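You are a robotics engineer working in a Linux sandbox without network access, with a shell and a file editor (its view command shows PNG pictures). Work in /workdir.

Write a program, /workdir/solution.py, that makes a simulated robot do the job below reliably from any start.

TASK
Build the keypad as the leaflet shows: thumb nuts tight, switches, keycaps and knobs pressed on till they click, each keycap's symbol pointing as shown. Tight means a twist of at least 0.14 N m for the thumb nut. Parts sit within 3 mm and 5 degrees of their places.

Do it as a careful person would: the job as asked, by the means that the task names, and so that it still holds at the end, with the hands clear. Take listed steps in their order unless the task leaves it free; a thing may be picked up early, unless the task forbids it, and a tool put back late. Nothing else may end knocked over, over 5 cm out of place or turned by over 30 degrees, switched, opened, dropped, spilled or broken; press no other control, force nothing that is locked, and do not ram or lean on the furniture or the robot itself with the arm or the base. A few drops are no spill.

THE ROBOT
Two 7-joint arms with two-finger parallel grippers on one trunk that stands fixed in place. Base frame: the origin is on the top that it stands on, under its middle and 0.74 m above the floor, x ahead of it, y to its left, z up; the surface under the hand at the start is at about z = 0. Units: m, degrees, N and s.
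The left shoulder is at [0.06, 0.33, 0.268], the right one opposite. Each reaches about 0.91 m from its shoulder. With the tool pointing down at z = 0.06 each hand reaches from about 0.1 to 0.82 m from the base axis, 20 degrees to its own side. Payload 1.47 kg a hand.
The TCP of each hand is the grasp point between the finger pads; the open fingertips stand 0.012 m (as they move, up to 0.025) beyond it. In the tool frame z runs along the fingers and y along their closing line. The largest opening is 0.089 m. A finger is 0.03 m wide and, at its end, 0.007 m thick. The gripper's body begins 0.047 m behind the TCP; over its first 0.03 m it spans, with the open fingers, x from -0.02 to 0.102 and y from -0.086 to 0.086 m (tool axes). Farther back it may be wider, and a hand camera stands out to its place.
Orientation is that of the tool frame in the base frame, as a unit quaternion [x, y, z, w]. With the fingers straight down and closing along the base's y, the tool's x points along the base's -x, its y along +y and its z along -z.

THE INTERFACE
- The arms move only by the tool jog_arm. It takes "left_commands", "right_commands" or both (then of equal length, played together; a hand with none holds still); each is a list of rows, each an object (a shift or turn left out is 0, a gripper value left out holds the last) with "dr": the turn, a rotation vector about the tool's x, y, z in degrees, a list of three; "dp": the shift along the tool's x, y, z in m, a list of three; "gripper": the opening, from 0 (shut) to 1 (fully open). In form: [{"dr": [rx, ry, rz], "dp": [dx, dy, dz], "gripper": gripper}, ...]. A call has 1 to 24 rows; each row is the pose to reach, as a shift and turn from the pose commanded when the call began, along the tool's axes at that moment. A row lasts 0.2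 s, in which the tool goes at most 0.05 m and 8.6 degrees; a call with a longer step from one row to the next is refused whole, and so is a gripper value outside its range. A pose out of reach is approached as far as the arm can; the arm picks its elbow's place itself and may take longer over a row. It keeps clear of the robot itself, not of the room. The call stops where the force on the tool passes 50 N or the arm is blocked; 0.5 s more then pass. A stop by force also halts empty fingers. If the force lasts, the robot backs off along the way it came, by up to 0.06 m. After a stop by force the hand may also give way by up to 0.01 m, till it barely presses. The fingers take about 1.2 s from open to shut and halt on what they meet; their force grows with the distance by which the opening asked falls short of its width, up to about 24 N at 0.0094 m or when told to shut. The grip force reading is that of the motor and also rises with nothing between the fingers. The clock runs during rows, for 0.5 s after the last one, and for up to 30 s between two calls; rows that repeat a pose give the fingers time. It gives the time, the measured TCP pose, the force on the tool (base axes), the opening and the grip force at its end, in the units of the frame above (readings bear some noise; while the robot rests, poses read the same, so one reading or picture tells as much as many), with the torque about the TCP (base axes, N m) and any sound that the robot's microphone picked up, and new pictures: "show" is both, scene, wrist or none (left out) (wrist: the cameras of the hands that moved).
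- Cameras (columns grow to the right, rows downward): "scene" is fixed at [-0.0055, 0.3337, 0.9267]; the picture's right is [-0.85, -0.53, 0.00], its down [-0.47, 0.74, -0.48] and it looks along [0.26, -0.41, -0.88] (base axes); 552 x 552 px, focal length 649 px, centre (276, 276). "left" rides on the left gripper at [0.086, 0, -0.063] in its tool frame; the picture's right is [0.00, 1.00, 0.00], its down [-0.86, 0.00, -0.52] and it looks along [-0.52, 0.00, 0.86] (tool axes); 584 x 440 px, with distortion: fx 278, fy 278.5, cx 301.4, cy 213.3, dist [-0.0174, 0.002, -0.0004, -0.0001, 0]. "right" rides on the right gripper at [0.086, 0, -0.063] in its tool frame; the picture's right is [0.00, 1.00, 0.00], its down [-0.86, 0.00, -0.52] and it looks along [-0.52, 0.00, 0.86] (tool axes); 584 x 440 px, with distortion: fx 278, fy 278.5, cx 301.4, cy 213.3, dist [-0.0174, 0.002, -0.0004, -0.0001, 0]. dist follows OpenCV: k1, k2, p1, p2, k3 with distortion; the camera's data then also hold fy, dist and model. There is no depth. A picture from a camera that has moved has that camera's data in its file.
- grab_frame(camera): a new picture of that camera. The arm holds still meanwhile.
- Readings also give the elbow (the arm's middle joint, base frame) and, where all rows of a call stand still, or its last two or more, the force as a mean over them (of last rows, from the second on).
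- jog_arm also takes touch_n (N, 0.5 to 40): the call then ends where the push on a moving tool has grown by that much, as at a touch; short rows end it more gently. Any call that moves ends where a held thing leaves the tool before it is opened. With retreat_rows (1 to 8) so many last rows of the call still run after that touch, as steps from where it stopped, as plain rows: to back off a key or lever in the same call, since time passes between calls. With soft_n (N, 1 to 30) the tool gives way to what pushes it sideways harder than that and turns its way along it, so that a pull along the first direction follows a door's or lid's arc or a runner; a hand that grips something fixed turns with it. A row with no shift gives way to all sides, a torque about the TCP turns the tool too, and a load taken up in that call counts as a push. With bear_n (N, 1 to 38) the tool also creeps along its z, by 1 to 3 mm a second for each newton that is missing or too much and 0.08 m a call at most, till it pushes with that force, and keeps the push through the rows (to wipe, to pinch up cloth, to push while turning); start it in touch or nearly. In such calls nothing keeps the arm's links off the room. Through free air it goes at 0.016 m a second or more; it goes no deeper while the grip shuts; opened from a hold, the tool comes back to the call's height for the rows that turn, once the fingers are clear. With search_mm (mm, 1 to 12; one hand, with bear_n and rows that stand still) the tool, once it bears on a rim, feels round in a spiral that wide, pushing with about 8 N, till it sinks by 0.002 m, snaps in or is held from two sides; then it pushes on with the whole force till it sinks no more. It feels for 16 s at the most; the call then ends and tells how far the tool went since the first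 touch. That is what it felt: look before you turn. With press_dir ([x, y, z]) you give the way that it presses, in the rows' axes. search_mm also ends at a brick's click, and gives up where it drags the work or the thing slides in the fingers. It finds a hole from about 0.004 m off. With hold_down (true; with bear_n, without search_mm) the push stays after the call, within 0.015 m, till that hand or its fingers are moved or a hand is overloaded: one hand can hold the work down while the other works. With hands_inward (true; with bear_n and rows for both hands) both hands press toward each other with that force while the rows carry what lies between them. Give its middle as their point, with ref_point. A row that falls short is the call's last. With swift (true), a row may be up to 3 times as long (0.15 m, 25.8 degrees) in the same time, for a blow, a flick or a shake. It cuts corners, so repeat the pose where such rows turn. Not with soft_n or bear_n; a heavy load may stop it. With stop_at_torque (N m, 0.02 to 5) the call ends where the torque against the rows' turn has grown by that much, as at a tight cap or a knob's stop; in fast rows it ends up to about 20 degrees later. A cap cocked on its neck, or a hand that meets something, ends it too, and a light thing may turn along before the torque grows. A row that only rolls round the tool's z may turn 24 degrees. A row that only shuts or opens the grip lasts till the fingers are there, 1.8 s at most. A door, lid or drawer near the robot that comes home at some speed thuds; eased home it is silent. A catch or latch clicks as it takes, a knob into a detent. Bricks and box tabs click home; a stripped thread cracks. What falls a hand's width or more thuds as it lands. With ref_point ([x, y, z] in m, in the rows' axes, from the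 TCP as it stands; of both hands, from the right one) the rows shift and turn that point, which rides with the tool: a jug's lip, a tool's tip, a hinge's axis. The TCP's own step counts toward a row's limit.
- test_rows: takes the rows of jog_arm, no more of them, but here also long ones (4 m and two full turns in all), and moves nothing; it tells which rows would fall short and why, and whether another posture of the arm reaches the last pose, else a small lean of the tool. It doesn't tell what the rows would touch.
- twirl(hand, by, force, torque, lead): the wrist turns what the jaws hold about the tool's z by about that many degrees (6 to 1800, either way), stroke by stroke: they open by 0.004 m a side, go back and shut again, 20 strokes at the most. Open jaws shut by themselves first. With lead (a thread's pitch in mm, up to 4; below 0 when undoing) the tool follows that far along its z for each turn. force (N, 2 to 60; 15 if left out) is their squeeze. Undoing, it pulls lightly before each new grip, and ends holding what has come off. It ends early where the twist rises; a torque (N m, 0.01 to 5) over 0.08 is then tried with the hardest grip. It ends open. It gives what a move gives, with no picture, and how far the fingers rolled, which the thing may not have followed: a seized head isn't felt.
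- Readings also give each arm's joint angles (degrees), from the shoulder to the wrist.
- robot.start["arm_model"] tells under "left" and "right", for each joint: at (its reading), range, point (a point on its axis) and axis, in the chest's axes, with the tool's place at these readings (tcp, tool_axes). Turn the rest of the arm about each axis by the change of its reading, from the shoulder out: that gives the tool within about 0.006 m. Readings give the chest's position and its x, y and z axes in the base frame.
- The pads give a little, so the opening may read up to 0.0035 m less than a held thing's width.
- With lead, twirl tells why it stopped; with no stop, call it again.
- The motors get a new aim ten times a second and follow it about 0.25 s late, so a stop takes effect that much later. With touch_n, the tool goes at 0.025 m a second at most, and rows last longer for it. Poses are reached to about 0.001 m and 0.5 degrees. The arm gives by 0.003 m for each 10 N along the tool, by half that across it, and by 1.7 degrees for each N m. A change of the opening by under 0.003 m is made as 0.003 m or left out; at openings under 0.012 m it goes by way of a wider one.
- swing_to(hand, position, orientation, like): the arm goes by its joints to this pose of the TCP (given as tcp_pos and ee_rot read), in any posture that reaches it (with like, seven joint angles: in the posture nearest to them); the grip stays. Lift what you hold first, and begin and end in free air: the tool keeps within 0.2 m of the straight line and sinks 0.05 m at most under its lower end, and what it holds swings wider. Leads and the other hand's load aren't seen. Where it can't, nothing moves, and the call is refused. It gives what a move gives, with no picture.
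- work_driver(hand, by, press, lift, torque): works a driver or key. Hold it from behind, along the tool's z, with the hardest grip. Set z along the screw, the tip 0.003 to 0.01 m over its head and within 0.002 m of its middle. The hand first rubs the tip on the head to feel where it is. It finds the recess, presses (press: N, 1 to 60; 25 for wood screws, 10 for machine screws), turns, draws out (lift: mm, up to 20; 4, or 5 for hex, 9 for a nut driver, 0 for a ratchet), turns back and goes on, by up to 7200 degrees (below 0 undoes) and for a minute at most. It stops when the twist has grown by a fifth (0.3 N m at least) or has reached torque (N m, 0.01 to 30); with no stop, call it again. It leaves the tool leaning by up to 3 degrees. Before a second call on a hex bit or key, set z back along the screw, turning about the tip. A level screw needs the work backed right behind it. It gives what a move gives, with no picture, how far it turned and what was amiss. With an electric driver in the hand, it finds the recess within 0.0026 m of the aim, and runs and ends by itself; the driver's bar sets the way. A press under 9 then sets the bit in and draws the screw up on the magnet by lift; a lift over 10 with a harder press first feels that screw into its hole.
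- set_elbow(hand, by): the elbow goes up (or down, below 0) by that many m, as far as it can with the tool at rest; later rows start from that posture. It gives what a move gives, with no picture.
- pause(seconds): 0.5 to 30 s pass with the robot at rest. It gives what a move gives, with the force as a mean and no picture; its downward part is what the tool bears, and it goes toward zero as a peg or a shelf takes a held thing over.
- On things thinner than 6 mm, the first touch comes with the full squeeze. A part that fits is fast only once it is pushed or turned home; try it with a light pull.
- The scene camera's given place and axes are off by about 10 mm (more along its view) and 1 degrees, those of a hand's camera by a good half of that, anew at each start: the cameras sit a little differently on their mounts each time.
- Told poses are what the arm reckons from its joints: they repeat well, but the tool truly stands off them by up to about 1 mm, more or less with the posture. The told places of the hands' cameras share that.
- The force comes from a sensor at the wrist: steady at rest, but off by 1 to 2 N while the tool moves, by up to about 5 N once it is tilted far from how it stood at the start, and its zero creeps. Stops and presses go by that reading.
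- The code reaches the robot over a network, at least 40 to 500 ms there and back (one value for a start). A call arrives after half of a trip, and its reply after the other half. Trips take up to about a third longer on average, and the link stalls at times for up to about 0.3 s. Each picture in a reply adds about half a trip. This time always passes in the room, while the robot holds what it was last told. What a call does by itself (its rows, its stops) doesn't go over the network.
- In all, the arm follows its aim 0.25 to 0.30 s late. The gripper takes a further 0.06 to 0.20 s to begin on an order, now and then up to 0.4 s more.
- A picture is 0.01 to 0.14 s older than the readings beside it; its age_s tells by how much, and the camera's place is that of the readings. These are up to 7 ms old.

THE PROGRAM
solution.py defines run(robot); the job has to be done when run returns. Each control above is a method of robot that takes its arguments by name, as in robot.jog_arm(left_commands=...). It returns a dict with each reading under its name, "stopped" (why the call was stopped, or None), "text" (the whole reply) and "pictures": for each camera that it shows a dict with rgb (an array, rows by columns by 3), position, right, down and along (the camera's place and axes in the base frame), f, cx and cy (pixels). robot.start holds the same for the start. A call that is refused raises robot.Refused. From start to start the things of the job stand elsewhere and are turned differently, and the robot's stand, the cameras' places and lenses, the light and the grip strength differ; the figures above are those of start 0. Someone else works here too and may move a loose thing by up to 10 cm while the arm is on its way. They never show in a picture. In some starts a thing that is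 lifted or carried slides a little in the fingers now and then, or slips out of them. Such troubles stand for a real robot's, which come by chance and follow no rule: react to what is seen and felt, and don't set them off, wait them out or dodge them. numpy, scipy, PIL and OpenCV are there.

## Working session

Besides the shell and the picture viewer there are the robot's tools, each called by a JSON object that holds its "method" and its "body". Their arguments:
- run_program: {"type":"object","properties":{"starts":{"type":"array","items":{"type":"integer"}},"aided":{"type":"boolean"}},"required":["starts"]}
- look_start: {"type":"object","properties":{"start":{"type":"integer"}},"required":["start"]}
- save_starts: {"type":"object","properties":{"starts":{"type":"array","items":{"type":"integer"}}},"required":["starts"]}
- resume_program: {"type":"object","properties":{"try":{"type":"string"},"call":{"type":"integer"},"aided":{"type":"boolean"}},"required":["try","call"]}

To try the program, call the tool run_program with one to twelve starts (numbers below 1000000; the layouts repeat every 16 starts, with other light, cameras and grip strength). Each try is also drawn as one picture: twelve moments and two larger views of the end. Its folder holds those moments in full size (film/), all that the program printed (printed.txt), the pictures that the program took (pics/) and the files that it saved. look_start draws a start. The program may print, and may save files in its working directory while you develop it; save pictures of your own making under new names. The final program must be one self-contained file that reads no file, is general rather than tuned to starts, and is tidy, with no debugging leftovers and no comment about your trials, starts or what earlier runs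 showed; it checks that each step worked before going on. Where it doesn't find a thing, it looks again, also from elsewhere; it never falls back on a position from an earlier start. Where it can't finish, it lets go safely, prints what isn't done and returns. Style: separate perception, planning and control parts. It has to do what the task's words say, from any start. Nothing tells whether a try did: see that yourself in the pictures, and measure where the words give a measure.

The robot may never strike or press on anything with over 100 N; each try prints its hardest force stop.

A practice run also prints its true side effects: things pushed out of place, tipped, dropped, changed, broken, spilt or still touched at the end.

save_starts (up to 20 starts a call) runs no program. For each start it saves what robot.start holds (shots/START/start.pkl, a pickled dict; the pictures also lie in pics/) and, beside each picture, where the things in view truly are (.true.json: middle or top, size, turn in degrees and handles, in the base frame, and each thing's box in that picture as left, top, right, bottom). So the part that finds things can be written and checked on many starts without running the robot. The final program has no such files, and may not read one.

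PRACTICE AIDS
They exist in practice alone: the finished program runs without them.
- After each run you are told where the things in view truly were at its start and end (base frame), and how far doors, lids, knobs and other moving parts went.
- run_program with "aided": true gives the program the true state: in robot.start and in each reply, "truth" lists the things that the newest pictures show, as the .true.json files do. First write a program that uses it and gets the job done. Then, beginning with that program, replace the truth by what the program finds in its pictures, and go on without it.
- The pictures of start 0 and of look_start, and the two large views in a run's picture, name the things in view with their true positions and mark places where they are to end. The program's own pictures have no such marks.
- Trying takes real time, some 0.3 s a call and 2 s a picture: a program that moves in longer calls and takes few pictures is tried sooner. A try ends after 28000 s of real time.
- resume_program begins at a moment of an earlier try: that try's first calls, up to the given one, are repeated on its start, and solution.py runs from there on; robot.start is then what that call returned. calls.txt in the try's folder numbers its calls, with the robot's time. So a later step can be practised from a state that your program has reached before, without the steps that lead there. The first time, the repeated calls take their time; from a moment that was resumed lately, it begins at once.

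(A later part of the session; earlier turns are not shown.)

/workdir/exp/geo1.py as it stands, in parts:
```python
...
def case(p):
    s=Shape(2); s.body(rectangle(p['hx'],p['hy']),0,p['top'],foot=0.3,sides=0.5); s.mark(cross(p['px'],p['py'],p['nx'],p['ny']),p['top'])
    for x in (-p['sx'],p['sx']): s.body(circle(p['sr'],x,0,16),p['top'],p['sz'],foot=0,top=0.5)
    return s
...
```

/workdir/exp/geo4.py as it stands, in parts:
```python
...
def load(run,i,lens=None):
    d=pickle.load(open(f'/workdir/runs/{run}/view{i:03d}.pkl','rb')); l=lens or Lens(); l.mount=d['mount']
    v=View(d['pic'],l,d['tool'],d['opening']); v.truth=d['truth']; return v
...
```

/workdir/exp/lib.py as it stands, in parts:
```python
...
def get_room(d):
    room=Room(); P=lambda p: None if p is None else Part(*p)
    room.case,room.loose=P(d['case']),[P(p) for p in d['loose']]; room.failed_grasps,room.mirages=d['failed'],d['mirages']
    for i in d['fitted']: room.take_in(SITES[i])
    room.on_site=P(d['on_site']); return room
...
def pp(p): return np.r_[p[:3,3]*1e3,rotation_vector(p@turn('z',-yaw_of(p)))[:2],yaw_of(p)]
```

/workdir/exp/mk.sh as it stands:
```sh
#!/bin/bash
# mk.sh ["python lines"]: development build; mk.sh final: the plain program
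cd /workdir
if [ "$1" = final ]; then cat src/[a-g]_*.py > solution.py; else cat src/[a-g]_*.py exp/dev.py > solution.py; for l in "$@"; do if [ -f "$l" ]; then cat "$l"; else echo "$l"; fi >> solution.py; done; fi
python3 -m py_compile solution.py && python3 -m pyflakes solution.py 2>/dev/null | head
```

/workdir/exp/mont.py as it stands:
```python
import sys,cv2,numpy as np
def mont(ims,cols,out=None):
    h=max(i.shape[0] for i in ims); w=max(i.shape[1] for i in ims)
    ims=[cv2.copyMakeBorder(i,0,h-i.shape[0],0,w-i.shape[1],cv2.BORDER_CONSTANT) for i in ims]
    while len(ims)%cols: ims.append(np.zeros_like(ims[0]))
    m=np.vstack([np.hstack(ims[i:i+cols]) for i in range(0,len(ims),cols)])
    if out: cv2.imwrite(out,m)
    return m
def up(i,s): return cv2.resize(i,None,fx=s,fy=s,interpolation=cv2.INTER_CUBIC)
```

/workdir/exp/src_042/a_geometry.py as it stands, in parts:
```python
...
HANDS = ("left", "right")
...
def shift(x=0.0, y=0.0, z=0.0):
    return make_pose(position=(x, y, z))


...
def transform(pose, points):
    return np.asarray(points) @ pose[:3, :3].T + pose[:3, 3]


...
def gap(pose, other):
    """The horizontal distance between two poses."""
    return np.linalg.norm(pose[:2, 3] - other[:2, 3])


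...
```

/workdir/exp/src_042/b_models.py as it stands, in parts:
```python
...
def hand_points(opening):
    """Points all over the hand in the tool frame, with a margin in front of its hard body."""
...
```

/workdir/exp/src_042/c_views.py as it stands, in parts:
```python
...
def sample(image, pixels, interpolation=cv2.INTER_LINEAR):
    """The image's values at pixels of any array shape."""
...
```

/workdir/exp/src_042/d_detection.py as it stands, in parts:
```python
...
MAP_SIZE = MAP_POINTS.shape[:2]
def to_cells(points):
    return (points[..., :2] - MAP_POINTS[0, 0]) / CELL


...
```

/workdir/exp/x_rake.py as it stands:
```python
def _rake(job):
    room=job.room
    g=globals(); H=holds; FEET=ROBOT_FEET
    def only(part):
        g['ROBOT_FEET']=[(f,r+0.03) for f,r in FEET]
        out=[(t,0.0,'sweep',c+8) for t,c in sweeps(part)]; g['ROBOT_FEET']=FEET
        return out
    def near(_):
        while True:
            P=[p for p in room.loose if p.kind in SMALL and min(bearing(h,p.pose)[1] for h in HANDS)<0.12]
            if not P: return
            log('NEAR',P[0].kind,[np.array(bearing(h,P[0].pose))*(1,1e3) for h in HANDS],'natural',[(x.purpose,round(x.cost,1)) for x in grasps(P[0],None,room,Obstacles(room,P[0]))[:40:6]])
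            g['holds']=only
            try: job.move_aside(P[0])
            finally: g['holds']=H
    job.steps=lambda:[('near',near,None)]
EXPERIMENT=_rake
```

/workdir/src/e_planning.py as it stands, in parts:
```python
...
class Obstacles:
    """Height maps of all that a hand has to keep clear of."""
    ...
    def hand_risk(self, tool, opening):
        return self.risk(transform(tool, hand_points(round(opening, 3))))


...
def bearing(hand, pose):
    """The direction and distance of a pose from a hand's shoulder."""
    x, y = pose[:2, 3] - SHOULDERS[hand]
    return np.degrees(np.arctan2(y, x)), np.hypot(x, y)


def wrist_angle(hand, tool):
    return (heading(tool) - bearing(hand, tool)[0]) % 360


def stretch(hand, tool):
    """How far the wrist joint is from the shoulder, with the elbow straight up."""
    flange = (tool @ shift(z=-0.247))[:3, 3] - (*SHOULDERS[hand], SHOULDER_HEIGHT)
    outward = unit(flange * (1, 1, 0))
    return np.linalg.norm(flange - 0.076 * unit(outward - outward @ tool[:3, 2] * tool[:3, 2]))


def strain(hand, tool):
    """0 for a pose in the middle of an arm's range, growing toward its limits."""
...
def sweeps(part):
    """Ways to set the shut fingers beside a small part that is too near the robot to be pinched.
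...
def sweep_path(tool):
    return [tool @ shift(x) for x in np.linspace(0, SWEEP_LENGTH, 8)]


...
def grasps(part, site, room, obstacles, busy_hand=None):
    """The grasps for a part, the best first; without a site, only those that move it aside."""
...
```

```bash
cd /workdir; cat src/f_control.py; cat src/b_models.py
```

```text
# ==========================================================================
# Control: moving, feeling and looking with one arm
# ==========================================================================

CALL_ROWS = 24
CREEPING_PACE = 0.07
NUT_PITCH = 0.8


def legs(path):
    return [path[first:first + CALL_ROWS] for first in range(0, len(path), CALL_ROWS)]


class Setback(Exception):
    """A step didn't go as planned; the robot looks the table over and tries again."""


@dataclass
class Load:
    """A part in the fingers: its pose in the tool's frame, and how the camera saw it there."""
    part: Part
    width: float
    held: np.ndarray
    seen: np.ndarray


class Arm:
    """One arm. It keeps track of the commanded pose, from which the robot counts its rows."""

    def __init__(self, robot, hand):
        self.robot, self.hand, self.lens = robot, hand, Lens()
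        self.load = None
        self.trim = np.zeros(3)  # The offset at which its last parts found their way in.
        self.rest(robot.start)

    def rest(self, reply):
        """Takes in a reply after which the commanded pose is the measured one."""
        self.reply = reply
        self.aim, self.aim_samples = self.pose, 3

    def reading(self, name):
        return self.reply[f"{self.hand}_{name}"]

    def reports(self, words):
        return words in self.reply["text"]

    @property
    def pose(self):
        return make_pose(Rotation.from_quat(self.reading("ee_rot")).as_matrix(),
                         self.reading("tcp_pos"))

    @property
    def opening(self):
        return self.reading("grip_width")

    @property
    def outline(self):
        """Points all over the hand and what it holds, in the tool's frame."""
        points = hand_points(round(self.opening, 3))
        if self.load is None:
            return points
        corners = transform(self.load.held, self.load.part.shape.corners)
        return np.vstack([points, corners.repeat(2, 0)])

    def rows(self, path, opening=None):
        """Rows for a path; their turns run on past half a turn without a jump."""
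        grip = {} if opening is None else {"gripper": float(np.clip(opening / FULL_OPENING, 0, 1))}
        rows, last = [], np.zeros(3)
        for step in (invert(self.aim) @ pose for pose in path):
            vector = rotation_vector(step)
            options = vector + np.outer((0, -360, 360), unit(vector))
            last = options[np.argmin(np.linalg.norm(options - last, axis=1))]
            rows.append(dict(dp=step[:3, 3].tolist(), dr=last.tolist(), **grip))
        return {f"{self.hand}_commands": rows}

    def reaches(self, *paths):
        """Whether the arm can follow these paths, one after the other."""
        picks = [path[i] for path in paths for i in np.unique(
            np.linspace(len(path) - 1, 0, CALL_ROWS // len(paths)).round().astype(int))]
        if min(stretch(self.hand, pose) for pose in picks) < LEAST_STRETCH:
            return False
        try:
            return "every row is in reach" in self.robot.test_rows(**self.rows(picks))["text"]
        except self.robot.Refused:
            return False

    def jog(self, leg, opening=None, **options):
        """Plays one call's worth of poses; tells whether they ran to their end."""
        self.reply = self.robot.jog_arm(**self.rows(leg, opening), **options)
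        done = not (self.reply["stopped"] or self.reports("out of reach"))
        if done:
            self.aim = leg[-1]
        elif self.reports("lies on the row's line"):
            line = unit((leg[-1] - [self.aim, *leg][-2])[:3, 3])
            nearest = min(leg, key=lambda pose: separation(pose, self.pose))
            self.aim = shift(*line * (line @ (self.pose - nearest)[:3, 3])) @ nearest
        else:
            self.rest(self.reply)
        if self.load and (self.reports("left the tool") or self.opening < 0.5 * self.load.width):
            kind, self.load = self.load.part.kind, None
            raise Setback(f"the {NAMES[kind]} slipped out of the fingers")
        return done

    def arrive(self):
        """Lets a lagging arm catch up and makes up for its error; tells whether it got there."""
        target = self.aim
        for _ in range(3):
            error = invert(self.aim) @ self.pose
            if np.linalg.norm(error[:3, 3]) < 2.5 * MM:
                self.aim_samples = min(self.aim_samples + 1, 8)
                error = np.r_[error[:3, 3], np.radians(rotation_vector(error))]
                self.aim = self.aim @ small_pose(error / self.aim_samples)
                return True
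            self.jog([self.aim] * 4)
            self.rest(self.reply)
            blocked = np.linalg.norm(self.reading("wrist_force")) > 12
            if (blocked or separation(self.aim, target) > 0.015
                    or not self.jog(straight_path(self.aim, target))):
                break
        return False

    def follow(self, path):
        """Runs along a path through free air; tells whether its end was reached."""
        return all(self.jog(leg) and self.arrive() for leg in legs(path))

    def move(self, target):
        if not self.follow(straight_path(self.aim, target)):
            raise Setback("the arm was stopped on a short move")

    def rise(self, height=HOVER):
        self.follow(straight_path(self.aim, shift(z=height) @ self.aim))

    def back_off(self, length=HOVER):
        self.follow(straight_path(self.aim, backed_off(self.aim, length)))

    def creep(self, targets, force):
        """Goes slowly through poses; tells whether a touch of that force ended it."""
        stops = [self.aim, *targets]
        path = [pose for start, end in zip(stops, stops[1:])
                for pose in straight_path(start, end, CREEPING_PACE)]
        return not all(self.jog(leg, touch_n=force) for leg in legs(path))

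    def route(self, end, obstacles):
        """The safest way to a pose that the arm can follow, or None."""
        ways = routes(self.hand, self.aim, end, self.outline, obstacles)[:4]
        return next(filter(self.reaches, ways), None)

    def fly(self, ends, obstacles):
        """Goes through free air to the first of the poses that is in reach; gives it, or None."""
        for end in ends:
            way = self.route(end, obstacles)
            if way and self.follow(way):
                return end
            if way and self.reply["stopped"]:
                raise Setback("the arm was stopped on its way")
        return None

    @property
    def twisted(self):
        """Whether the elbow has wandered so far aside that the joints may run out."""
        joints = self.reading("joint angles")
        return abs(joints[2]) > 60 or abs(joints[4]) > 40

    def swing(self, end):
        """Goes by the joints to an upright pose in the air; failing that, it raises its elbow."""
        side = 1 if self.hand == "left" else -1
        like = [-side * bearing(self.hand, end)[0], -30, 0, 145, 0, 65,
                side * (wrist_angle(self.hand, end) - 180)]
        try:
            self.rest(self.robot.swing_to(
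                hand=self.hand, position=end[:3, 3].tolist(), like=[float(angle) for angle in like],
                orientation=Rotation.from_matrix(end[:3, :3]).as_quat().tolist()))
        except self.robot.Refused:
            self.rest(self.robot.set_elbow(hand=self.hand, by=0.3))

    def grip(self, opening):
        self.jog([self.aim], opening)

    def release(self, slack=0.008):
        self.load = None
        self.grip(self.opening + slack)

    def press(self, force):
        """Pushes down in small steps, up to a force or a click; tells whether it clicked.

        Under load the arm bends away from its shoulder, so each step leads a little toward it.
        """
        idle, clicked = np.array(self.reading("wrist_force")), False
        inward = unit(SHOULDERS[self.hand] - self.aim[:2, 3])
        for _ in range(14):
            push = self.reading("wrist_force") - idle
            depth = np.clip(0.3 * (force + 2 - push[2]), 1, 2.5)
            step = np.r_[0.4 * depth * inward + 0.15 * push[:2], -depth] * MM
            stopped = push[2] > force or not self.jog([shift(*step) @ self.aim] * 3)
            clicked = self.reports("snap")
            if clicked or stopped:
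                break
        self.jog([make_pose(self.aim[:3, :3], self.pose[:3, 3])] * 2)
        self.rest(self.reply)
        return clicked

    def twirl(self, degrees, torque):
        """Screws down what lies between the fingers; tells whether the torque was reached."""
        self.load = None
        self.rest(self.robot.twirl(
            hand=self.hand, by=float(degrees), torque=torque, lead=NUT_PITCH))
        return self.reports("rose to the torque")

    def look(self):
        picture = self.robot.grab_frame(camera=self.hand)["pictures"][self.hand]
        return View(picture, self.lens, self.pose, self.opening)


# ==========================================================================
# Models of the parts and of the hand
# ==========================================================================
# Each part's frame lies under its middle. The keypad's x runs to the right
# (toward the knobs) and its y to the back (away from the orange stripe).

CASE_TOP, BOARD_TOP, PLATE_FOOT, PLATE_TOP = 20, 22, 24, 27
STUD_TOP, STEM_TOP, SHAFT_TOP = 35, 37, 39
CAP_HEIGHT = 11
STUDS = ((-84, 0), (84, 0))
SHAFTS = ((44, 16), (44, -16))
KEYS = tuple((x, y) for y in (18, -18) for x in (-52, -24, 4))

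# The symbols, each drawn pointing as the leaflet's view from above shows it.
ARROW = np.array([(-4.5, -1.4), (0.2, -1.4), (0.2, -3.9), (5.2, 0), (0.2, 3.9), (0.2, 1.4),
                  (-4.5, 1.4)])
SYMBOLS = {
    "red": -ARROW,
    "green": ARROW,
    "yellow": np.array([(0, -4.8), (2.5, 0), (2.5, 4.5), (-2.5, 4.5), (-2.5, 0)]),
    "white": np.array([(-3.0, -4.2), (4.8, 0), (-3.0, 4.2)]),
    "blue": ARROW[:, ::-1] * (-1, 1),
    "purple": np.array([(-3.0, -4.9), (-0.9, -4.9), (-0.9, -0.4), (5.2, 2.1), (-3.0, 4.9)]),
}
CAP_COLOURS = tuple(SYMBOLS)
DARK_SYMBOLS = ("yellow", "white")


def case_shape():
    shape = Shape(2)
    shape.body(rectangle(98, 31), 0.5, CASE_TOP, foot=0.3, sides=0.5)
    shape.mark(cross(40.5, 13.5, 11.9, 25.9), CASE_TOP)
    for x, y in STUDS:
        shape.body(circle(2.5, x, y, 16), CASE_TOP, 33.7, foot=0, top=0.3)
    return shape


def add_encoders(shape, z):
    for x, y in SHAFTS:
        shape.body(rectangle(5.5, 5.5, x, y), z + 2, z + 7.1, foot=0, top=0.5, sides=0)
        shape.body(circle(3, x, y, 16), z + 7.1, z + 18.2, foot=0, top=0.3, sides=0.5)


def board_shape():
    shape = Shape(2)
    shape.body(rectangle(94.9, 28.95), 0, 2, foot=0, sides=0, top=0.6)
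    add_encoders(shape, 0)
    for x, y in KEYS:
        shape.mark(rectangle(7, 7, x, y), 2, ridge=True)
    for x, y in STUDS:
        shape.mark(circle(3, x, y, 12), 2)
    for x, y in itertools.product((-70, -10, 68), (-24, 24)):
        shape.mark(circle(2.5, x, y, 12), 4)
    shape.mark(rectangle(5.1, 5.1, 24, 0), 2.4)
    return shape


def plate_shape():
    shape = Shape(2)
    shape.body(rectangle(95.05, 29.05), 0, 3, foot=0, sides=0)
    for x, y in KEYS + SHAFTS:
        shape.mark(rectangle(7, 7, x, y), 3)
    for x, y in STUDS:
        shape.mark(circle(2.8, x, y, 12), 3)
    return shape


def weight_shape():
    shape = Shape(2)
    shape.body(rectangle(39.9, 12.95), 0.5, 8.3)
    return shape


def round_shape(profile, bore):
    """A turned part, by its radii and heights from the foot up."""
    shape = Shape(1)
    for (r_low, z_low), (r_high, z_high) in zip(profile, profile[1:]):
        shape.body(circle(r_low), z_low, z_high, circle(r_high), foot=float(z_low == 0))
    shape.mark(circle(bore, corners=12), 0, up=-1)
    return shape


def switch_shape():
    shape = Shape(1)
    shape.body(rectangle(5.8, 5.8), 0, 1.6, rectangle(6.9, 6.9), top=0.3)
    shape.body(rectangle(6.9, 6.9), 1.6, 5, foot=0, top=0)
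    shape.body(rectangle(7.8, 7.8), 5, 5.6, foot=0.3, top=0.3, sides=0)
    shape.body(rectangle(7.2, 7.2), 5.6, 11.1, rectangle(6.5, 6.5), foot=0)
    shape.body(circle(2, corners=4), 11.1, 15, foot=0, top=0, sides=0.5)
    shape.mark(cross(2, 0.7, 0.7, 2), 15)
    return shape


def cap_shape(symbol=None):
    shape = Shape(1)
    shape.body(rectangle(8.9, 8.9), 0.2, 4, top=0)
    shape.body(rectangle(8.9, 8.9), 4, 10.6, rectangle(7.55, 7.55), foot=0, top=0.5)
    skirt, crown = shape.solids
    for i in range(4):
        shape.line(crown.low[i], crown.low[(i + 1) % 4], skirt.sides[i], crown.sides[i],
                   outline_only=True)
    shape.mark(rectangle(3.3, 3.3), 0.2, up=-1)
    if symbol is not None:
        shape.mark(symbol, CAP_HEIGHT)
    return shape


SHAPES = {"case": case_shape(), "board": board_shape(), "plate": plate_shape(),
          "weight": weight_shape(), "switch": switch_shape(), "cap": cap_shape(),
          "nut": round_shape(((6.95, 0), (6.95, 2), (10.9, 3), (10.9, 12), (9.9, 13)), 3.4),
          "knob": round_shape(((9.9, 0), (9.9, 14), (8.9, 15)), 4.2)}
SHAPES.update({colour: cap_shape(symbol) for colour, symbol in SYMBOLS.items()})

LARGE = ("case", "weight", "board", "plate")
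SMALL = ("nut", "switch", "knob") + CAP_COLOURS
ROUND = ("nut", "knob")
WIDE = ("case", "board", "plate")
COUNTS = {kind: 1 for kind in LARGE + CAP_COLOURS} | {"nut": 2, "switch": 6, "knob": 2}
NAMES = ({kind: kind for kind in LARGE + SMALL} | {"nut": "thumb nut"}
         | {colour: f"{colour} keycap" for colour in CAP_COLOURS})
RESTING_TILTS = {"nut": (0, 35, 90, 180), "knob": (0, 35, 90, 180),
                 "switch": (0, 35, 56, 74, 102, 144), "cap": (0, 35, 90, 101, 180)}


@dataclass(frozen=True)
class Site:
    """A part's place on the keypad. Its foot would meet a rim at the height rim; below the
    height entered it has found its way in, and at z it is home."""
    kind: str
    x: float
    y: float
    rim: float
    entered: float
    z: float

    @property
    def name(self):
        return NAMES[self.kind]

    @property
    def seat(self):
        return shift(self.x * MM, self.y * MM, self.z * MM)

    @property
    def entry(self):
        """Where the fingers let go; they can't follow the weight to the floor of its pocket."""
        return shift(z=(self.entered - self.z) * MM * (self.kind == "weight")) @ self.seat


WEIGHT_SITE = Site("weight", 0, 0, CASE_TOP, 18, 11)
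BOARD_SITE = Site("board", 0, 0, STUD_TOP, 22, CASE_TOP)
PLATE_SITE = Site("plate", 0, 0, SHAFT_TOP, 26, PLATE_FOOT)
NUT_SITES = [Site("nut", x, y, STUD_TOP, 32.7, PLATE_TOP) for x, y in STUDS]
CLICK_SITES = (
    [Site("switch", x, y, PLATE_TOP, 24.3, BOARD_TOP) for x, y in KEYS]
    + [Site(colour, x, y, STEM_TOP, 36, 33.5) for colour, (x, y) in zip(CAP_COLOURS, KEYS)]
    + [Site("knob", x, y, SHAFT_TOP, 35, 29.5) for x, y in SHAFTS])
SITES = [WEIGHT_SITE, BOARD_SITE, PLATE_SITE] + NUT_SITES + CLICK_SITES

# Where the fingers close on a large part: x, y, height of the tips, yaw, width, a cost, and
# whether the part can be fitted in that grip. On a small part: height of the tips, width.
LARGE_HOLDS = {
    "case": [(x, 0, 5, yaw, 62, abs(x) / 25, False) for x in (0, 25, -25) for yaw in (0, 180)],
    "weight": [(x, 0, 4, yaw, 26, abs(x) / 25, abs(x) < 20)
               for x in (0, 15, -15, 30, -30) for yaw in (0, 180)],
    "board": [(44, 0, 8, yaw, 38, 0, yaw == 0) for yaw in (0, 180)]
    + [(x, y, 8.5, yaw, 6, 1.5, False) for x, y in SHAFTS for yaw in (90, 270)],
    "plate": [(x, 0, -1.5, yaw, 58, abs(x) / 25, True) for x in (0, 20, -20) for yaw in (0, 180)],
}
SMALL_HOLDS = {"nut": (3.5, 21.8), "knob": (4, 19.8), "switch": (6.5, 14.2), "cap": (2, 17.8)}

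# Colours against the grey mat: log(red / green), log(blue / green), log(brightness).
BRASS, BLACK = (0.29, -1.0, -0.1), (0.04, -0.02, -0.65)
TINTS = {"mat": (0, 0, 0), "wood": (0.2, -0.49, 0), "case": (-0.17, 0.29, -0.46),
         "board": (-0.7, -0.49, -0.42), "plate": (0.04, -0.07, 0.32), "weight": BRASS,
         "nut": BRASS, "switch": BLACK, "knob": BLACK, "red": (1.05, -0.11, -0.25),
         "green": (-0.78, -0.63, -0.25), "yellow": (0.17, -1.25, 0.05),
         "white": (0.03, -0.05, 0.6), "blue": (-0.4, 0.68, -0.05), "purple": (0.48, 0.74, 0)}

SHOULDERS = {"left": np.array([0.06, 0.33]), "right": np.array([0.06, -0.33])}
SHOULDER_HEIGHT = 0.268
ROBOT_FEET = ((SHOULDERS["left"], 0.064), (SHOULDERS["right"], 0.064), (np.zeros(2), 0.045))
FULL_OPENING = 0.089
CAMERA_MOUNT = make_pose(
    np.array([(0, 1, 0), (-0.8559, 0, -0.5171), (-0.5171, 0, 0.8559)]).T, (0.086, 0, -0.063))


def tip_reach(opening):
    """How far the fingertips stand beyond the TCP; they swing on links of 55 mm."""
    return -0.0298 + np.sqrt(0.055 ** 2 - (opening / 2 - 0.009) ** 2)


def finger_solids(opening):
    """The fingers and their links in the tool frame."""
    tip, pad = tip_reach(opening) / MM, opening / 2 / MM
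    solids = []
    for side in (1, -1):
        solids.append(Solid(rectangle(16, 7, 0, side * (pad + 7)), tip - 42,
                            rectangle(16, 4, 0, side * (pad + 4)), tip - 1.5))
        solids.append(Solid(rectangle(19, 28, 0, side * (pad + 28)), tip - 80,
                            rectangle(19, 9, 0, side * (pad + 11)), tip - 37))
    return solids


@functools.lru_cache(maxsize=256)
def hand_points(opening):
    """Points all over the hand in the tool frame, with a margin in front of its hard body."""
    def slab(z, xs, ys):
        return np.array([(x, side * y, z) for x in xs for y in ys for side in (1, -1)])

    tip, pad = tip_reach(opening) / MM, opening / 2 / MM
    across = np.linspace(-15, 15, 9)
    slabs = [slab(tip - back, across, np.linspace(pad, pad + thick, 3))
             for back, thick in ((0, 7), (7, 8), (16, 9), (28, 12))]
    slabs.append(slab(tip - 45, across[::4], np.linspace(pad, pad + 26, 3)))
    for z, step in ((-41, 7), (-59, 20), (-77, 20)):
        slabs.append(slab(z, np.arange(-22, 24, step), np.arange(max(pad + 44, 54), 0, -step)))
        slabs.append(slab(z, np.arange(104, 24, -step), np.arange(46, 0, -step)))
    for z in range(-95, -300, -20):
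        slabs.append(np.column_stack([circle(60, corners=18), np.full(18, z)]))
    return np.vstack(slabs) * MM


def finger_outline():
    """The outline of the open fingers as the hand's camera sees it, in the tool frame."""
    lines = np.array([
        [(-14.07, 44.32, 6.19), (-14.23, 44.39, -23.51)],
        [(10.45, 44.24, 10.18), (-7.90, 44.28, 10.20)],
        [(15.72, 52.35, 9.57), (15.35, 47.96, 10.17)],
        [(16.72, 50.86, -2.56), (16.75, 50.80, 8.03)],
        [(8.49, 58.06, -27.43), (9.02, 57.54, -6.60)],
        [(14.13, 57.16, -28.97), (14.28, 53.45, -28.15)]]) * MM
    shape = Shape(1)
    for start, end in lines:
        shape.line(start, end, (0, 0, -1), (0, 0, -1))
        shape.line(end * (1, -1, 1), start * (1, -1, 1), (0, 0, -1), (0, 0, -1))
    return shape
```

```bash
cd /workdir/exp; cat > t48.py <<'EOF'
from lib import *
d=pickle.load(open('/workdir/runs/044_start48/survey1.pkl','rb')); room=get_room(d['room']); room.clutter=d['clutter']
p=[p for p in room.loose if p.kind=='green'][0]
print(pp(p.pose), [bearing(h,p.pose) for h in HANDS])
print([(q.kind,pp(q.pose)[:2]) for q in room.loose if gap(q.pose,p.pose)<0.15])
ob=Obstacles(room,p)
for tool,c in sweeps(p):
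    poses = sweep_path(tool) + sweep_path(tool @ shift(0.025))
    r=[ob.hand_risk(q,0) for q in poses]
    print('cost %.1f'%c,'strain %.1f'%strain('right',tool),'stretch %.3f'%stretch('right',tool),'r %.0f'%(1e3*bearing('right',tool)[1]),'wrist %.0f'%wrist_angle('right',tool),np.round(r,1))
for g in grasps(p,None,room,ob)[:12]:
    print(g.hand,g.purpose,'%.1f'%g.cost,'strain %.1f'%strain(g.hand,g.tool),'wrist %.0f'%wrist_angle(g.hand,g.tool),'width %.1f'%(g.width*1e3))
EOF
python3 t48.py
```

```text
[ 104.82 -261.36    0.01   -0.     -0.    128.73] [(np.float64(-85.66598252960604), np.float64(0.5930589839701401)), (np.float64(56.85662202864025), np.float64(0.0819735943531598))]
[('nut', array([ 197.25, -229.46])), ('green', array([ 104.82, -261.36]))]
cost 0.0 strain 9.7 stretch 0.257 r 90 wrist 270 [17.2 17.2 17.2  0.   0.   0.   0.   0.  17.2  0.   0.   0.   0.   0.   0.   0. ]
cost 1.0 strain 8.9 stretch 0.260 r 93 wrist 270 [17.3 17.2 17.2  0.   0.   0.   0.   0.  17.3  0.   0.   0.   0.   0.   0.   0. ]
cost 2.0 strain 8.2 stretch 0.263 r 96 wrist 270 [17.3 17.3 17.3  0.   0.   0.   0.   0.  17.3  0.   0.   0.   0.   0.   0.   0. ]
cost 1.0 strain 7.1 stretch 0.263 r 100 wrist 288 [17.3  0.   0.   0.   0.   0.   0.   0.   0.   0.   0.   0.   0.   0.   0.   0. ]
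cost 2.0 strain 6.4 stretch 0.266 r 103 wrist 287 [17.3  0.   0.   0.   0.   0.   0.   0.   0.   0.   0.   0.   0.   0.   0.   0. ]
cost 3.0 strain 5.7 stretch 0.269 r 106 wrist 287 [17.3  0.   0.   0.   0.   0.   0.   0.   0.   0.   0.   0.   0.   0.   0.   0. ]
cost 0.0 strain 9.7 stretch 0.257 r 90 wrist 88 [ 0.   0.   0.   0.   0.   0.   1.2 17.2  0.   0.   0.   0.   0.  17.2 17.2 17.2]
cost 1.0 strain 8.9 stretch 0.260 r 93 wrist 88 [ 0.   0.   0.   0.   0.   0.   1.2 17.2  0.   0.   0.   0.   0.  17.2 17.3 17.3]
cost 2.0 strain 8.2 stretch 0.263 r 96 wrist 88 [ 0.   0.   0.   0.   0.   0.   7.3 17.3  0.   0.   0.   0.   1.2 17.2 17.3 17.3]
cost 1.0 strain 7.1 stretch 0.263 r 100 wrist 72 [17.4 17.4 17.4 17.4 17.4 17.5 17.6 17.6 17.4 17.4 17.4 17.5 17.5 17.5 17.4  1.2]
cost 2.0 strain 6.4 stretch 0.266 r 103 wrist 73 [17.4 17.4 17.4 17.4 17.5 17.6 17.6 17.6 17.5 17.5 17.5 17.5 17.6 17.6 17.5  7.3]
cost 3.0 strain 5.7 stretch 0.269 r 106 wrist 73 [17.4 17.4 17.4 17.4 17.4 17.5 17.5 17.6 17.5 17.5 17.5 17.5 17.6 17.5 17.4  1.2]
right move 15.7 strain 8.1 wrist 163 width 17.8
right move 15.8 strain 8.7 wrist 345 width 17.8
right move 16.7 strain 9.1 wrist 163 width 17.8
right move 16.8 strain 8.4 wrist 345 width 17.8
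right move 17.0 strain 7.3 wrist 164 width 17.8
right move 17.3 strain 9.2 wrist 344 width 17.8
right move 17.7 strain 9.7 wrist 344 width 17.8
right move 18.5 strain 8.1 wrist 345 width 17.8
right move 18.9 strain 8.8 wrist 345 width 17.8
right move 22.7 strain 7.6 wrist 10 width 24.3
right move 23.1 strain 8.5 wrist 191 width 24.3
right move 23.4 strain 8.7 wrist 11 width 24.3
```

```bash
cd /workdir/exp; cat > t48b.py <<'EOF'
from lib import *
d=pickle.load(open('/workdir/runs/044_start48/survey1.pkl','rb')); room=get_room(d['room']); room.clutter=d['clutter']
p=[p for p in room.loose if p.kind=='green'][0]
print([(q.kind,pp(q.pose)[:2].round()) for q in room.loose], pp(room.case.pose))
ob=Obstacles(room,p)
S=list(sweeps(p))
for k,j in ((0,0),(3,0),(6,7),(9,3)):
    tool=sweep_path(S[k][0])[j]
    P=hand_points(0); W=transform(tool,P)
    cells=np.clip(to_cells(W),0,np.array(MAP_SIZE[::-1])-1)
    h=sample(ob.maps,cells,cv2.INTER_NEAREST).reshape(-1,4)
    bad=h[:,0]>W[:,2]
    print(k,j,'tool',tool[:3,3]*1e3); print(np.c_[P[bad]*1e3,W[bad]*1e3,h[bad,0]*1e3])
    print('lowest body',W[P[:,2]<-0.03][:,2].min()*1e3)
EOF
python3 t48b.py; ls ../runs/044_start48 | head -30
```

```text
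[('board', array([ 422., -161.])), ('weight', array([101., 217.])), ('white', array([ 369., -300.])), ('yellow', array([ 286., -210.])), ('knob', array([ 278., -262.])), ('blue', array([ 282., -336.])), ('nut', array([361., -13.])), ('red', array([374., -82.])), ('switch', array([375., 257.])), ('purple', array([ 352., -162.])), ('nut', array([ 197., -229.])), ('switch', array([196., -60.])), ('switch', array([206., 239.])), ('knob', array([255., 211.])), ('green', array([ 105., -261.])), ('switch', array([231., 101.])), ('switch', array([368.,  48.])), ('switch', array([151., -57.]))] [280.3  -70.46  -0.33  -0.     0.   -83.87]
0 0 tool [ 132.42 -275.9    21.98]
[[  -2.     54.    -59.    196.91 -230.05   10.2    13.01]]
lowest body 0.13924097326956444
3 0 tool [ 137.43 -266.7    21.98]
[[ -22.     54.    -41.    190.95 -224.98    0.14   13.01]
 [ -22.     47.    -41.    188.81 -228.26    5.94   13.01]
 [ -22.     40.    -41.    186.67 -231.54   11.75   13.01]]
lowest body 0.13924097326956444
6 7 tool [ 174.57 -263.93   21.98]
[[  15.    -26.    -20.54  196.35 -236.6    11.91   13.01]]
lowest body 0.1392409732695818
9 3 tool [ 122.7  -257.08   21.98]
[[  55.    -46.    -41.    201.4  -237.15    6.77   13.01]
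 [  55.    -39.    -41.    199.26 -240.43   12.57   13.01]
 [  48.    -46.    -41.    195.54 -233.32    6.77   13.01]
 [  48.    -39.    -41.    193.4  -236.6    12.57   13.01]
 [  41.    -46.    -41.    189.68 -229.5     6.77   13.01]
 [  41.    -39.    -41.    187.54 -232.77   12.57   13.01]]
lowest body 0.13924097326957138
calls.txt
film
film.png
log.txt
pics
printed.txt
solution.py
step00.pkl
survey1.pkl
view000.pkl
view001.pkl
view002.pkl
view003.pkl
view004.pkl
view005.pkl
view006.pkl
view007.pkl
view008.pkl
view009.pkl
view010.pkl
view011.pkl
view012.pkl
view013.pkl
view014.pkl
view015.pkl
view016.pkl
view017.pkl
view018.pkl
view019.pkl
view020.pkl
```

```bash
cd /workdir/exp; ls ../runs/042_start48/*.pkl | grep -v view | tr '\n' ' '; cat dev.py; cat > t48c.py <<'EOF'
from lib import *
d=pickle.load(open('/workdir/runs/042_start48/survey2.pkl','rb')); room=get_room(d['room']); room.clutter=d['clutter']
room.loose=[p for p in room.loose if p.kind not in('nut','switch','red')]
p=[p for p in room.loose if p.kind=='green'][0]
ob=Obstacles(room,p)
for g in grasps(p,None,room,ob)[:22]:
    print(g.hand,g.purpose,'%.1f'%g.cost,'strain %.1f'%strain(g.hand,g.tool),'wrist %.0f'%wrist_angle(g.hand,g.tool),'width %.1f'%(g.width*1e3))
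EOF
python3 t48c.py
```

```text
../runs/042_start48/step00.pkl ../runs/042_start48/step01.pkl ../runs/042_start48/step02.pkl ../runs/042_start48/step03.pkl ../runs/042_start48/step04.pkl ../runs/042_start48/step05.pkl ../runs/042_start48/step06.pkl ../runs/042_start48/step07.pkl ../runs/042_start48/step08.pkl ../runs/042_start48/step09.pkl ../runs/042_start48/step10.pkl ../runs/042_start48/step11.pkl ../runs/042_start48/step12.pkl ../runs/042_start48/step13.pkl ../runs/042_start48/step14.pkl ../runs/042_start48/step15.pkl ../runs/042_start48/survey1.pkl ../runs/042_start48/survey10.pkl ../runs/042_start48/survey11.pkl ../runs/042_start48/survey12.pkl ../runs/042_start48/survey13.pkl ../runs/042_start48/survey2.pkl ../runs/042_start48/survey3.pkl ../runs/042_start48/survey4.pkl ../runs/042_start48/survey5.pkl ../runs/042_start48/survey6.pkl ../runs/042_start48/survey7.pkl ../runs/042_start48/survey8.pkl ../runs/042_start48/survey9.pkl 
# ---------------------------------------------------------------- development only
import re, resource, pickle, os, time, traceback
np.set_printoptions(suppress=True, linewidth=220, precision=2)
KIND={'keypad case':'case','switch plate':'plate','circuit board':'board','brass weight':'weight','key switch':'switch','thumb nut':'nut','dial knob':'knob'}
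def kind_of(t): return KIND.get(t['name'],t['name'].split()[0])
class Spy:
    def __init__(s, robot):
        s.r=robot; s.start=robot.start; s.Refused=robot.Refused; s.n=0; s.truth=robot.start.get('truth'); s.t=0
    def __getattr__(s, name):
        f=getattr(s.r,name)
        def call(**kw):
            s.n+=1
            try: r=f(**kw)
            except s.Refused as e: log('REFUSED',name,str(e)[:200]); raise
            if r.get('truth'): s.truth=r['truth']
            s.t=r.get('t',s.t)
            if name=='test_rows':
                if 'every row is in reach' not in r['text']: log('  short',re.sub(r'hand would fall short: row [\d, ]+ \(| \(1 is at the shoulder\)','',re.sub(r'\s+',' ',r['text']))[:80])
            elif name!='grab_frame':
                ex=[l.replace("the force on the tool changed by as much as was asked; the commanded pose now lies on the row's line, as far along as the tool got",'touch').replace('; the commanded pose is now the measured one','') for l in r['text'].split('\n') if not l.startswith(('left_','right_','chest','t:','left joints','right joints','stops so far'))]
                h=kw.get('hand') or ('left' if 'left_commands' in kw else 'right')
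                if ex or PRESSING or 'bear_n' in kw or 'touch_n' in kw or name!='jog_arm':
                    a=JOB.arms[h]; s_=''
                    if a.load and JOB.room.case is not None:
                        P=make_pose(Rotation.from_quat(r[h+'_ee_rot']).as_matrix(),r[h+'_tcp_pos']); s_='part %s'%pp(invert(JOB.room.case.pose)@P@a.load.held)
                    log('  ',name[:5],h[0],{k:v for k,v in kw.items() if 'commands' not in k and k not in('hand','lead','like','position','orientation')},'z %.1f'%(r[h+'_tcp_pos'][2]*1e3),'F',r[h+'_wrist_force'],'w %.1f'%(1e3*r[h+'_grip_width']),s_,[x[:200] for x in ex])
            return r
        return call
SPY=JOB=None; LOG=open('log.txt','w'); NV=[0]
def log(*a): print(f'[{SPY.n} {SPY.t:.0f}s v{NV[0]-1}]',*a,file=LOG,flush=True)
def pp(p): return np.r_[p[:3,3]*1e3,rotation_vector(p@turn('z',-yaw_of(p)))[:2],yaw_of(p)]
def near_truth(part):
    T=[t for t in SPY.truth or [] if kind_of(t)==part.kind]
    if not T: return ''
    t=min(T,key=lambda t:np.linalg.norm(t['centre']-part.middle[:3,3])); return 'true d%s yaw %s tilt %s'%((t['centre']-part.middle[:3,3])*1e3,t['yaw'],t['tilt'])
def room_state(r):
    P=lambda p: None if p is None else (p.kind,p.pose,p.doubtful)
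    return dict(case=P(r.case),fitted=[SITES.index(s) for s in r.fitted],loose=[P(p) for p in r.loose],on_site=P(r.on_site),failed=list(r.failed_grasps),mirages=list(r.mirages))
def hook(cls,name,after=None,before=None):
    f=getattr(cls,name) if not isinstance(cls,dict) else cls[name]
    def g(*a,**k):
        c=before(*a,**k) if before else None
        r=f(*a,**k)
        if after: after(r,c,*a,**k)
        return r
    if isinstance(cls,dict): cls[name]=g
    else: setattr(cls,name,g)
def _look(v,c,a):
    v.index=NV[0]; NV[0]+=1; L=a.load
    pickle.dump(dict(pic=v.picture,hand=a.hand,tool=v.tool,opening=v.opening,mount=a.lens.mount,grey=a.lens.grey,truth=SPY.truth,n=SPY.n,room=room_state(JOB.room),load=L and (L.part.kind,L.held,L.seen),joints=a.reading('joint angles')),open(f'view{v.index:03d}.pkl','wb'))
hook(Arm,'look',_look)
def _follow(r,c,a,path,*x,**k):
    if not r and path and not a.reply['stopped']: log('  NOT ARRIVED',a.hand,pp(invert(path[-1])@a.pose),'J',a.reading('joint angles'),'rows',len(path))
hook(Arm,'follow',_follow)
def _closer(r,c,p,views,bl): log('  closer',p.kind,r,'sup %.2f'%support(p.shape,p.pose,views,bl),'d',pp(invert(c)@p.pose),'z %.1f'%(p.pose[2,3]*1e3),'col %.2f'%colour_share(p,views,bl),near_truth(p),
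    *(['sym',np.array([w[0] for w in read_symbol(p.kind,p.pose,views[-1:],bl)[:2]])] if p.kind in CAP_COLOURS else []))
hook(Part,'look_closer',_closer,lambda p,*a:p.pose)
def _round(r,c,p,views,bl): log('  ROUND',p.kind,r,'views',[v.index for v in views],'sup %.2f'%support(p.shape,p.pose,views,bl),'col %.2f'%colour_share(p,views,bl),'from',c[:3,3]*1e3,'to',p.middle[:3,3]*1e3,'tilt %.0f'%np.degrees(np.arccos(np.clip(p.pose[2,2],-1,1))),near_truth(p))
hook(Part,'look_round',_round,lambda p,*a:p.middle)
def _track(r,c,room,views,guess=None,blockers=()): log('  track',r,'sup %.2f'%support(room.keypad,room.case.pose,views,blockers),'d',pp(invert(c)@room.case.pose)[[0,1,2,5]],'z %.1f'%(room.case.pose[2,3]*1e3))
hook(Room,'track_keypad',_track,lambda r,*a,**k:r.case.pose)
def _inspect(r,c,room,site,views): log('  inspect',site.kind,*(['none'] if r is None else [pp(invert(room.case.pose@site.seat)@r.pose),'sup %.2f'%support(r.shape,r.pose,views),'col %.2f'%colour_share(r,views),near_truth(r)]))
hook(Room,'inspect',_inspect)
def _inhand(r,c,part,held,view,resting): log('  inhand',part.kind,'rest' if resting else 'air','sup %.2f'%r[0],'d(tool)',(r[1][:3,3]-held[:3,3])*1e3,rotation_vector(r[1]@invert(held)),near_truth(Part(part.kind,view.tool@r[1])))
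hook(globals(),'see_in_hand',_inhand)
def _survey(r,c,job,site=None):
    room=job.room; log('SURVEY',job.surveys,'cpu %.0f'%(time.process_time()-c),'views',len(job.views),'mem',resource.getrusage(0).ru_maxrss>>10,'case',room.case and pp(room.case.pose)[[0,1,2,5]],'missing',{k:room.missing(k) for k in COUNTS if room.missing(k)},'odd',[(p.kind,pp(p.pose)) for p in room.loose if tilt_of(p.pose)>3 or p.toppled or p.pose[2,3]>0.004])
    pickle.dump(dict(room=room_state(room),clutter=room.clutter,views=job.views,lens={h:(a.lens.mount,a.lens.grey) for h,a in job.arms.items()}),open(f'survey{job.surveys}.pkl','wb'))
hook(Job,'survey',_survey,lambda *a:time.process_time())
hook(Job,'find_strays',None,lambda job,views:setattr(job,'views',[v.index for v in views]))
PRESSING=[]; hook(Arm,'press',lambda r,c,a,f:(PRESSING.clear(),log('  PRESSED',f,r)),lambda *a:PRESSING.append(1))
def _choose(r,c,job,parts,site): p,g=r; log('CHOOSE',p.kind,pp(p.pose)[[0,1,2,5]],g.hand,g.purpose,'cost %.1f'%g.cost,'head %.0f wrist %.0f tilt %.0f'%(heading(g.tool),wrist_angle(g.hand,g.tool),tilt_of(g.tool)),'open %.0f'%(g.opening*1e3),'spin %.0f'%g.spin,'span %.3f'%stretch(g.hand,g.tool))
hook(Job,'choose',_choose)
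hook(Job,'set_down',lambda r,c,job,arm,flip=False: log('SET DOWN',c.kind,pp(c.pose),'flip' if flip else ''),lambda job,arm,flip=False: arm.load.part)
hook(Job,'feel_top',lambda r,c,*a: log('  top %.1f'%r))
def _step(job,step,site=None):
    k=len(STEPS); STEPS.append(0); log('STEP',k,step.__name__,site and (site.kind,site.x,site.y),'call',SPY.n)
    pickle.dump(dict(n=SPY.n,room=room_state(job.room),clutter=job.room.clutter,surveys=job.surveys,stale=job.stale,busy=job.busy_hand,arms={h:(a.aim,a.aim_samples,a.lens.mount,a.lens.grey) for h,a in job.arms.items()}),open(f'step{k:02d}.pkl','wb'))
STEPS=[]; hook(Job,'persist',None,_step)
_si=Setback.__init__
def _sinit(s,*a): _si(s,*a); log('SETBACK',*a)
Setback.__init__=_sinit
def load_room(room,d):
    P=lambda p: None if p is None else Part(*p)
    room.case,room.loose=P(d['case']),[P(p) for p in d['loose']]; room.failed_grasps,room.mirages=d['failed'],d['mirages']
    for i in d['fitted']: room.take_in(SITES[i])
    room.on_site=P(d['on_site'])
ATTEMPTS=4; RESUME=None; LAST=99; EXPERIMENT=None
_ji=Job.__init__
def _jinit(job,robot):
    global JOB; _ji(job,robot); JOB=job
    first=0
    if RESUME:
        first=RESUME[1]; d=pickle.load(open(f'/workdir/runs/{RESUME[0]}/step{first:02d}.pkl','rb')); SPY.n=d['n']; STEPS.extend([0]*first)
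        load_room(job.room,d['room']); job.room.clutter=d['clutter']; job.surveys,job.stale,job.busy_hand=d['surveys'],d['stale'],d['busy']
        for h,a in job.arms.items(): a.aim,a.aim_samples,a.lens.mount,a.lens.grey=d['arms'][h]
    steps=list(job.steps())[first:LAST+1]; job.steps=lambda: steps
    if EXPERIMENT: EXPERIMENT(job)
Job.__init__=_jinit
_run=run
def run(robot):
    global SPY; SPY=Spy(robot); t0=time.time()
    try: _run(SPY)
    except Exception: log(traceback.format_exc()); print(traceback.format_exc()[-900:])
    log('END real %.0f cpu %.0f'%(time.time()-t0,time.process_time()))
right move 15.7 strain 8.7 wrist 344 width 17.8
right move 15.7 strain 8.1 wrist 163 width 17.8
right move 16.4 strain 9.6 wrist 343 width 17.8
right sweep 16.5 strain 7.1 wrist 288 width 0.0
right sweep 16.5 strain 7.1 wrist 72 width 0.0
right move 16.7 strain 9.1 wrist 162 width 17.8
right move 16.7 strain 8.3 wrist 344 width 17.8
right sweep 16.8 strain 6.4 wrist 287 width 0.0
right sweep 16.8 strain 6.4 wrist 73 width 0.0
right move 17.0 strain 7.4 wrist 163 width 17.8
right sweep 17.1 strain 5.7 wrist 287 width 0.0
right sweep 17.1 strain 5.7 wrist 73 width 0.0
right move 17.2 strain 9.1 wrist 343 width 17.8
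right sweep 18.0 strain 9.6 wrist 88 width 0.0
right sweep 18.0 strain 9.6 wrist 270 width 0.0
right sweep 18.3 strain 8.9 wrist 88 width 0.0
right sweep 18.3 strain 8.9 wrist 270 width 0.0
right move 18.5 strain 8.0 wrist 344 width 17.8
right sweep 18.5 strain 8.1 wrist 270 width 0.0
right move 18.8 strain 8.7 wrist 344 width 17.8
right move 22.6 strain 8.3 wrist 190 width 24.3
right move 22.7 strain 7.6 wrist 9 width 24.3
```

```bash
cd /workdir; grep -n "STEP" runs/042_start48/log.txt | tail -3; exp/mk.sh ATTEMPTS=3 exp/x_rake.py
```

```text
241:[630 1415s v140] STEP 13 click_on ('switch', 4, -18) call 630
261:[657 1455s v145] STEP 14 click_on ('red', -52, 18) call 657
277:[680 1495s v150] STEP 15 click_on ('green', -24, 18) call 680
```

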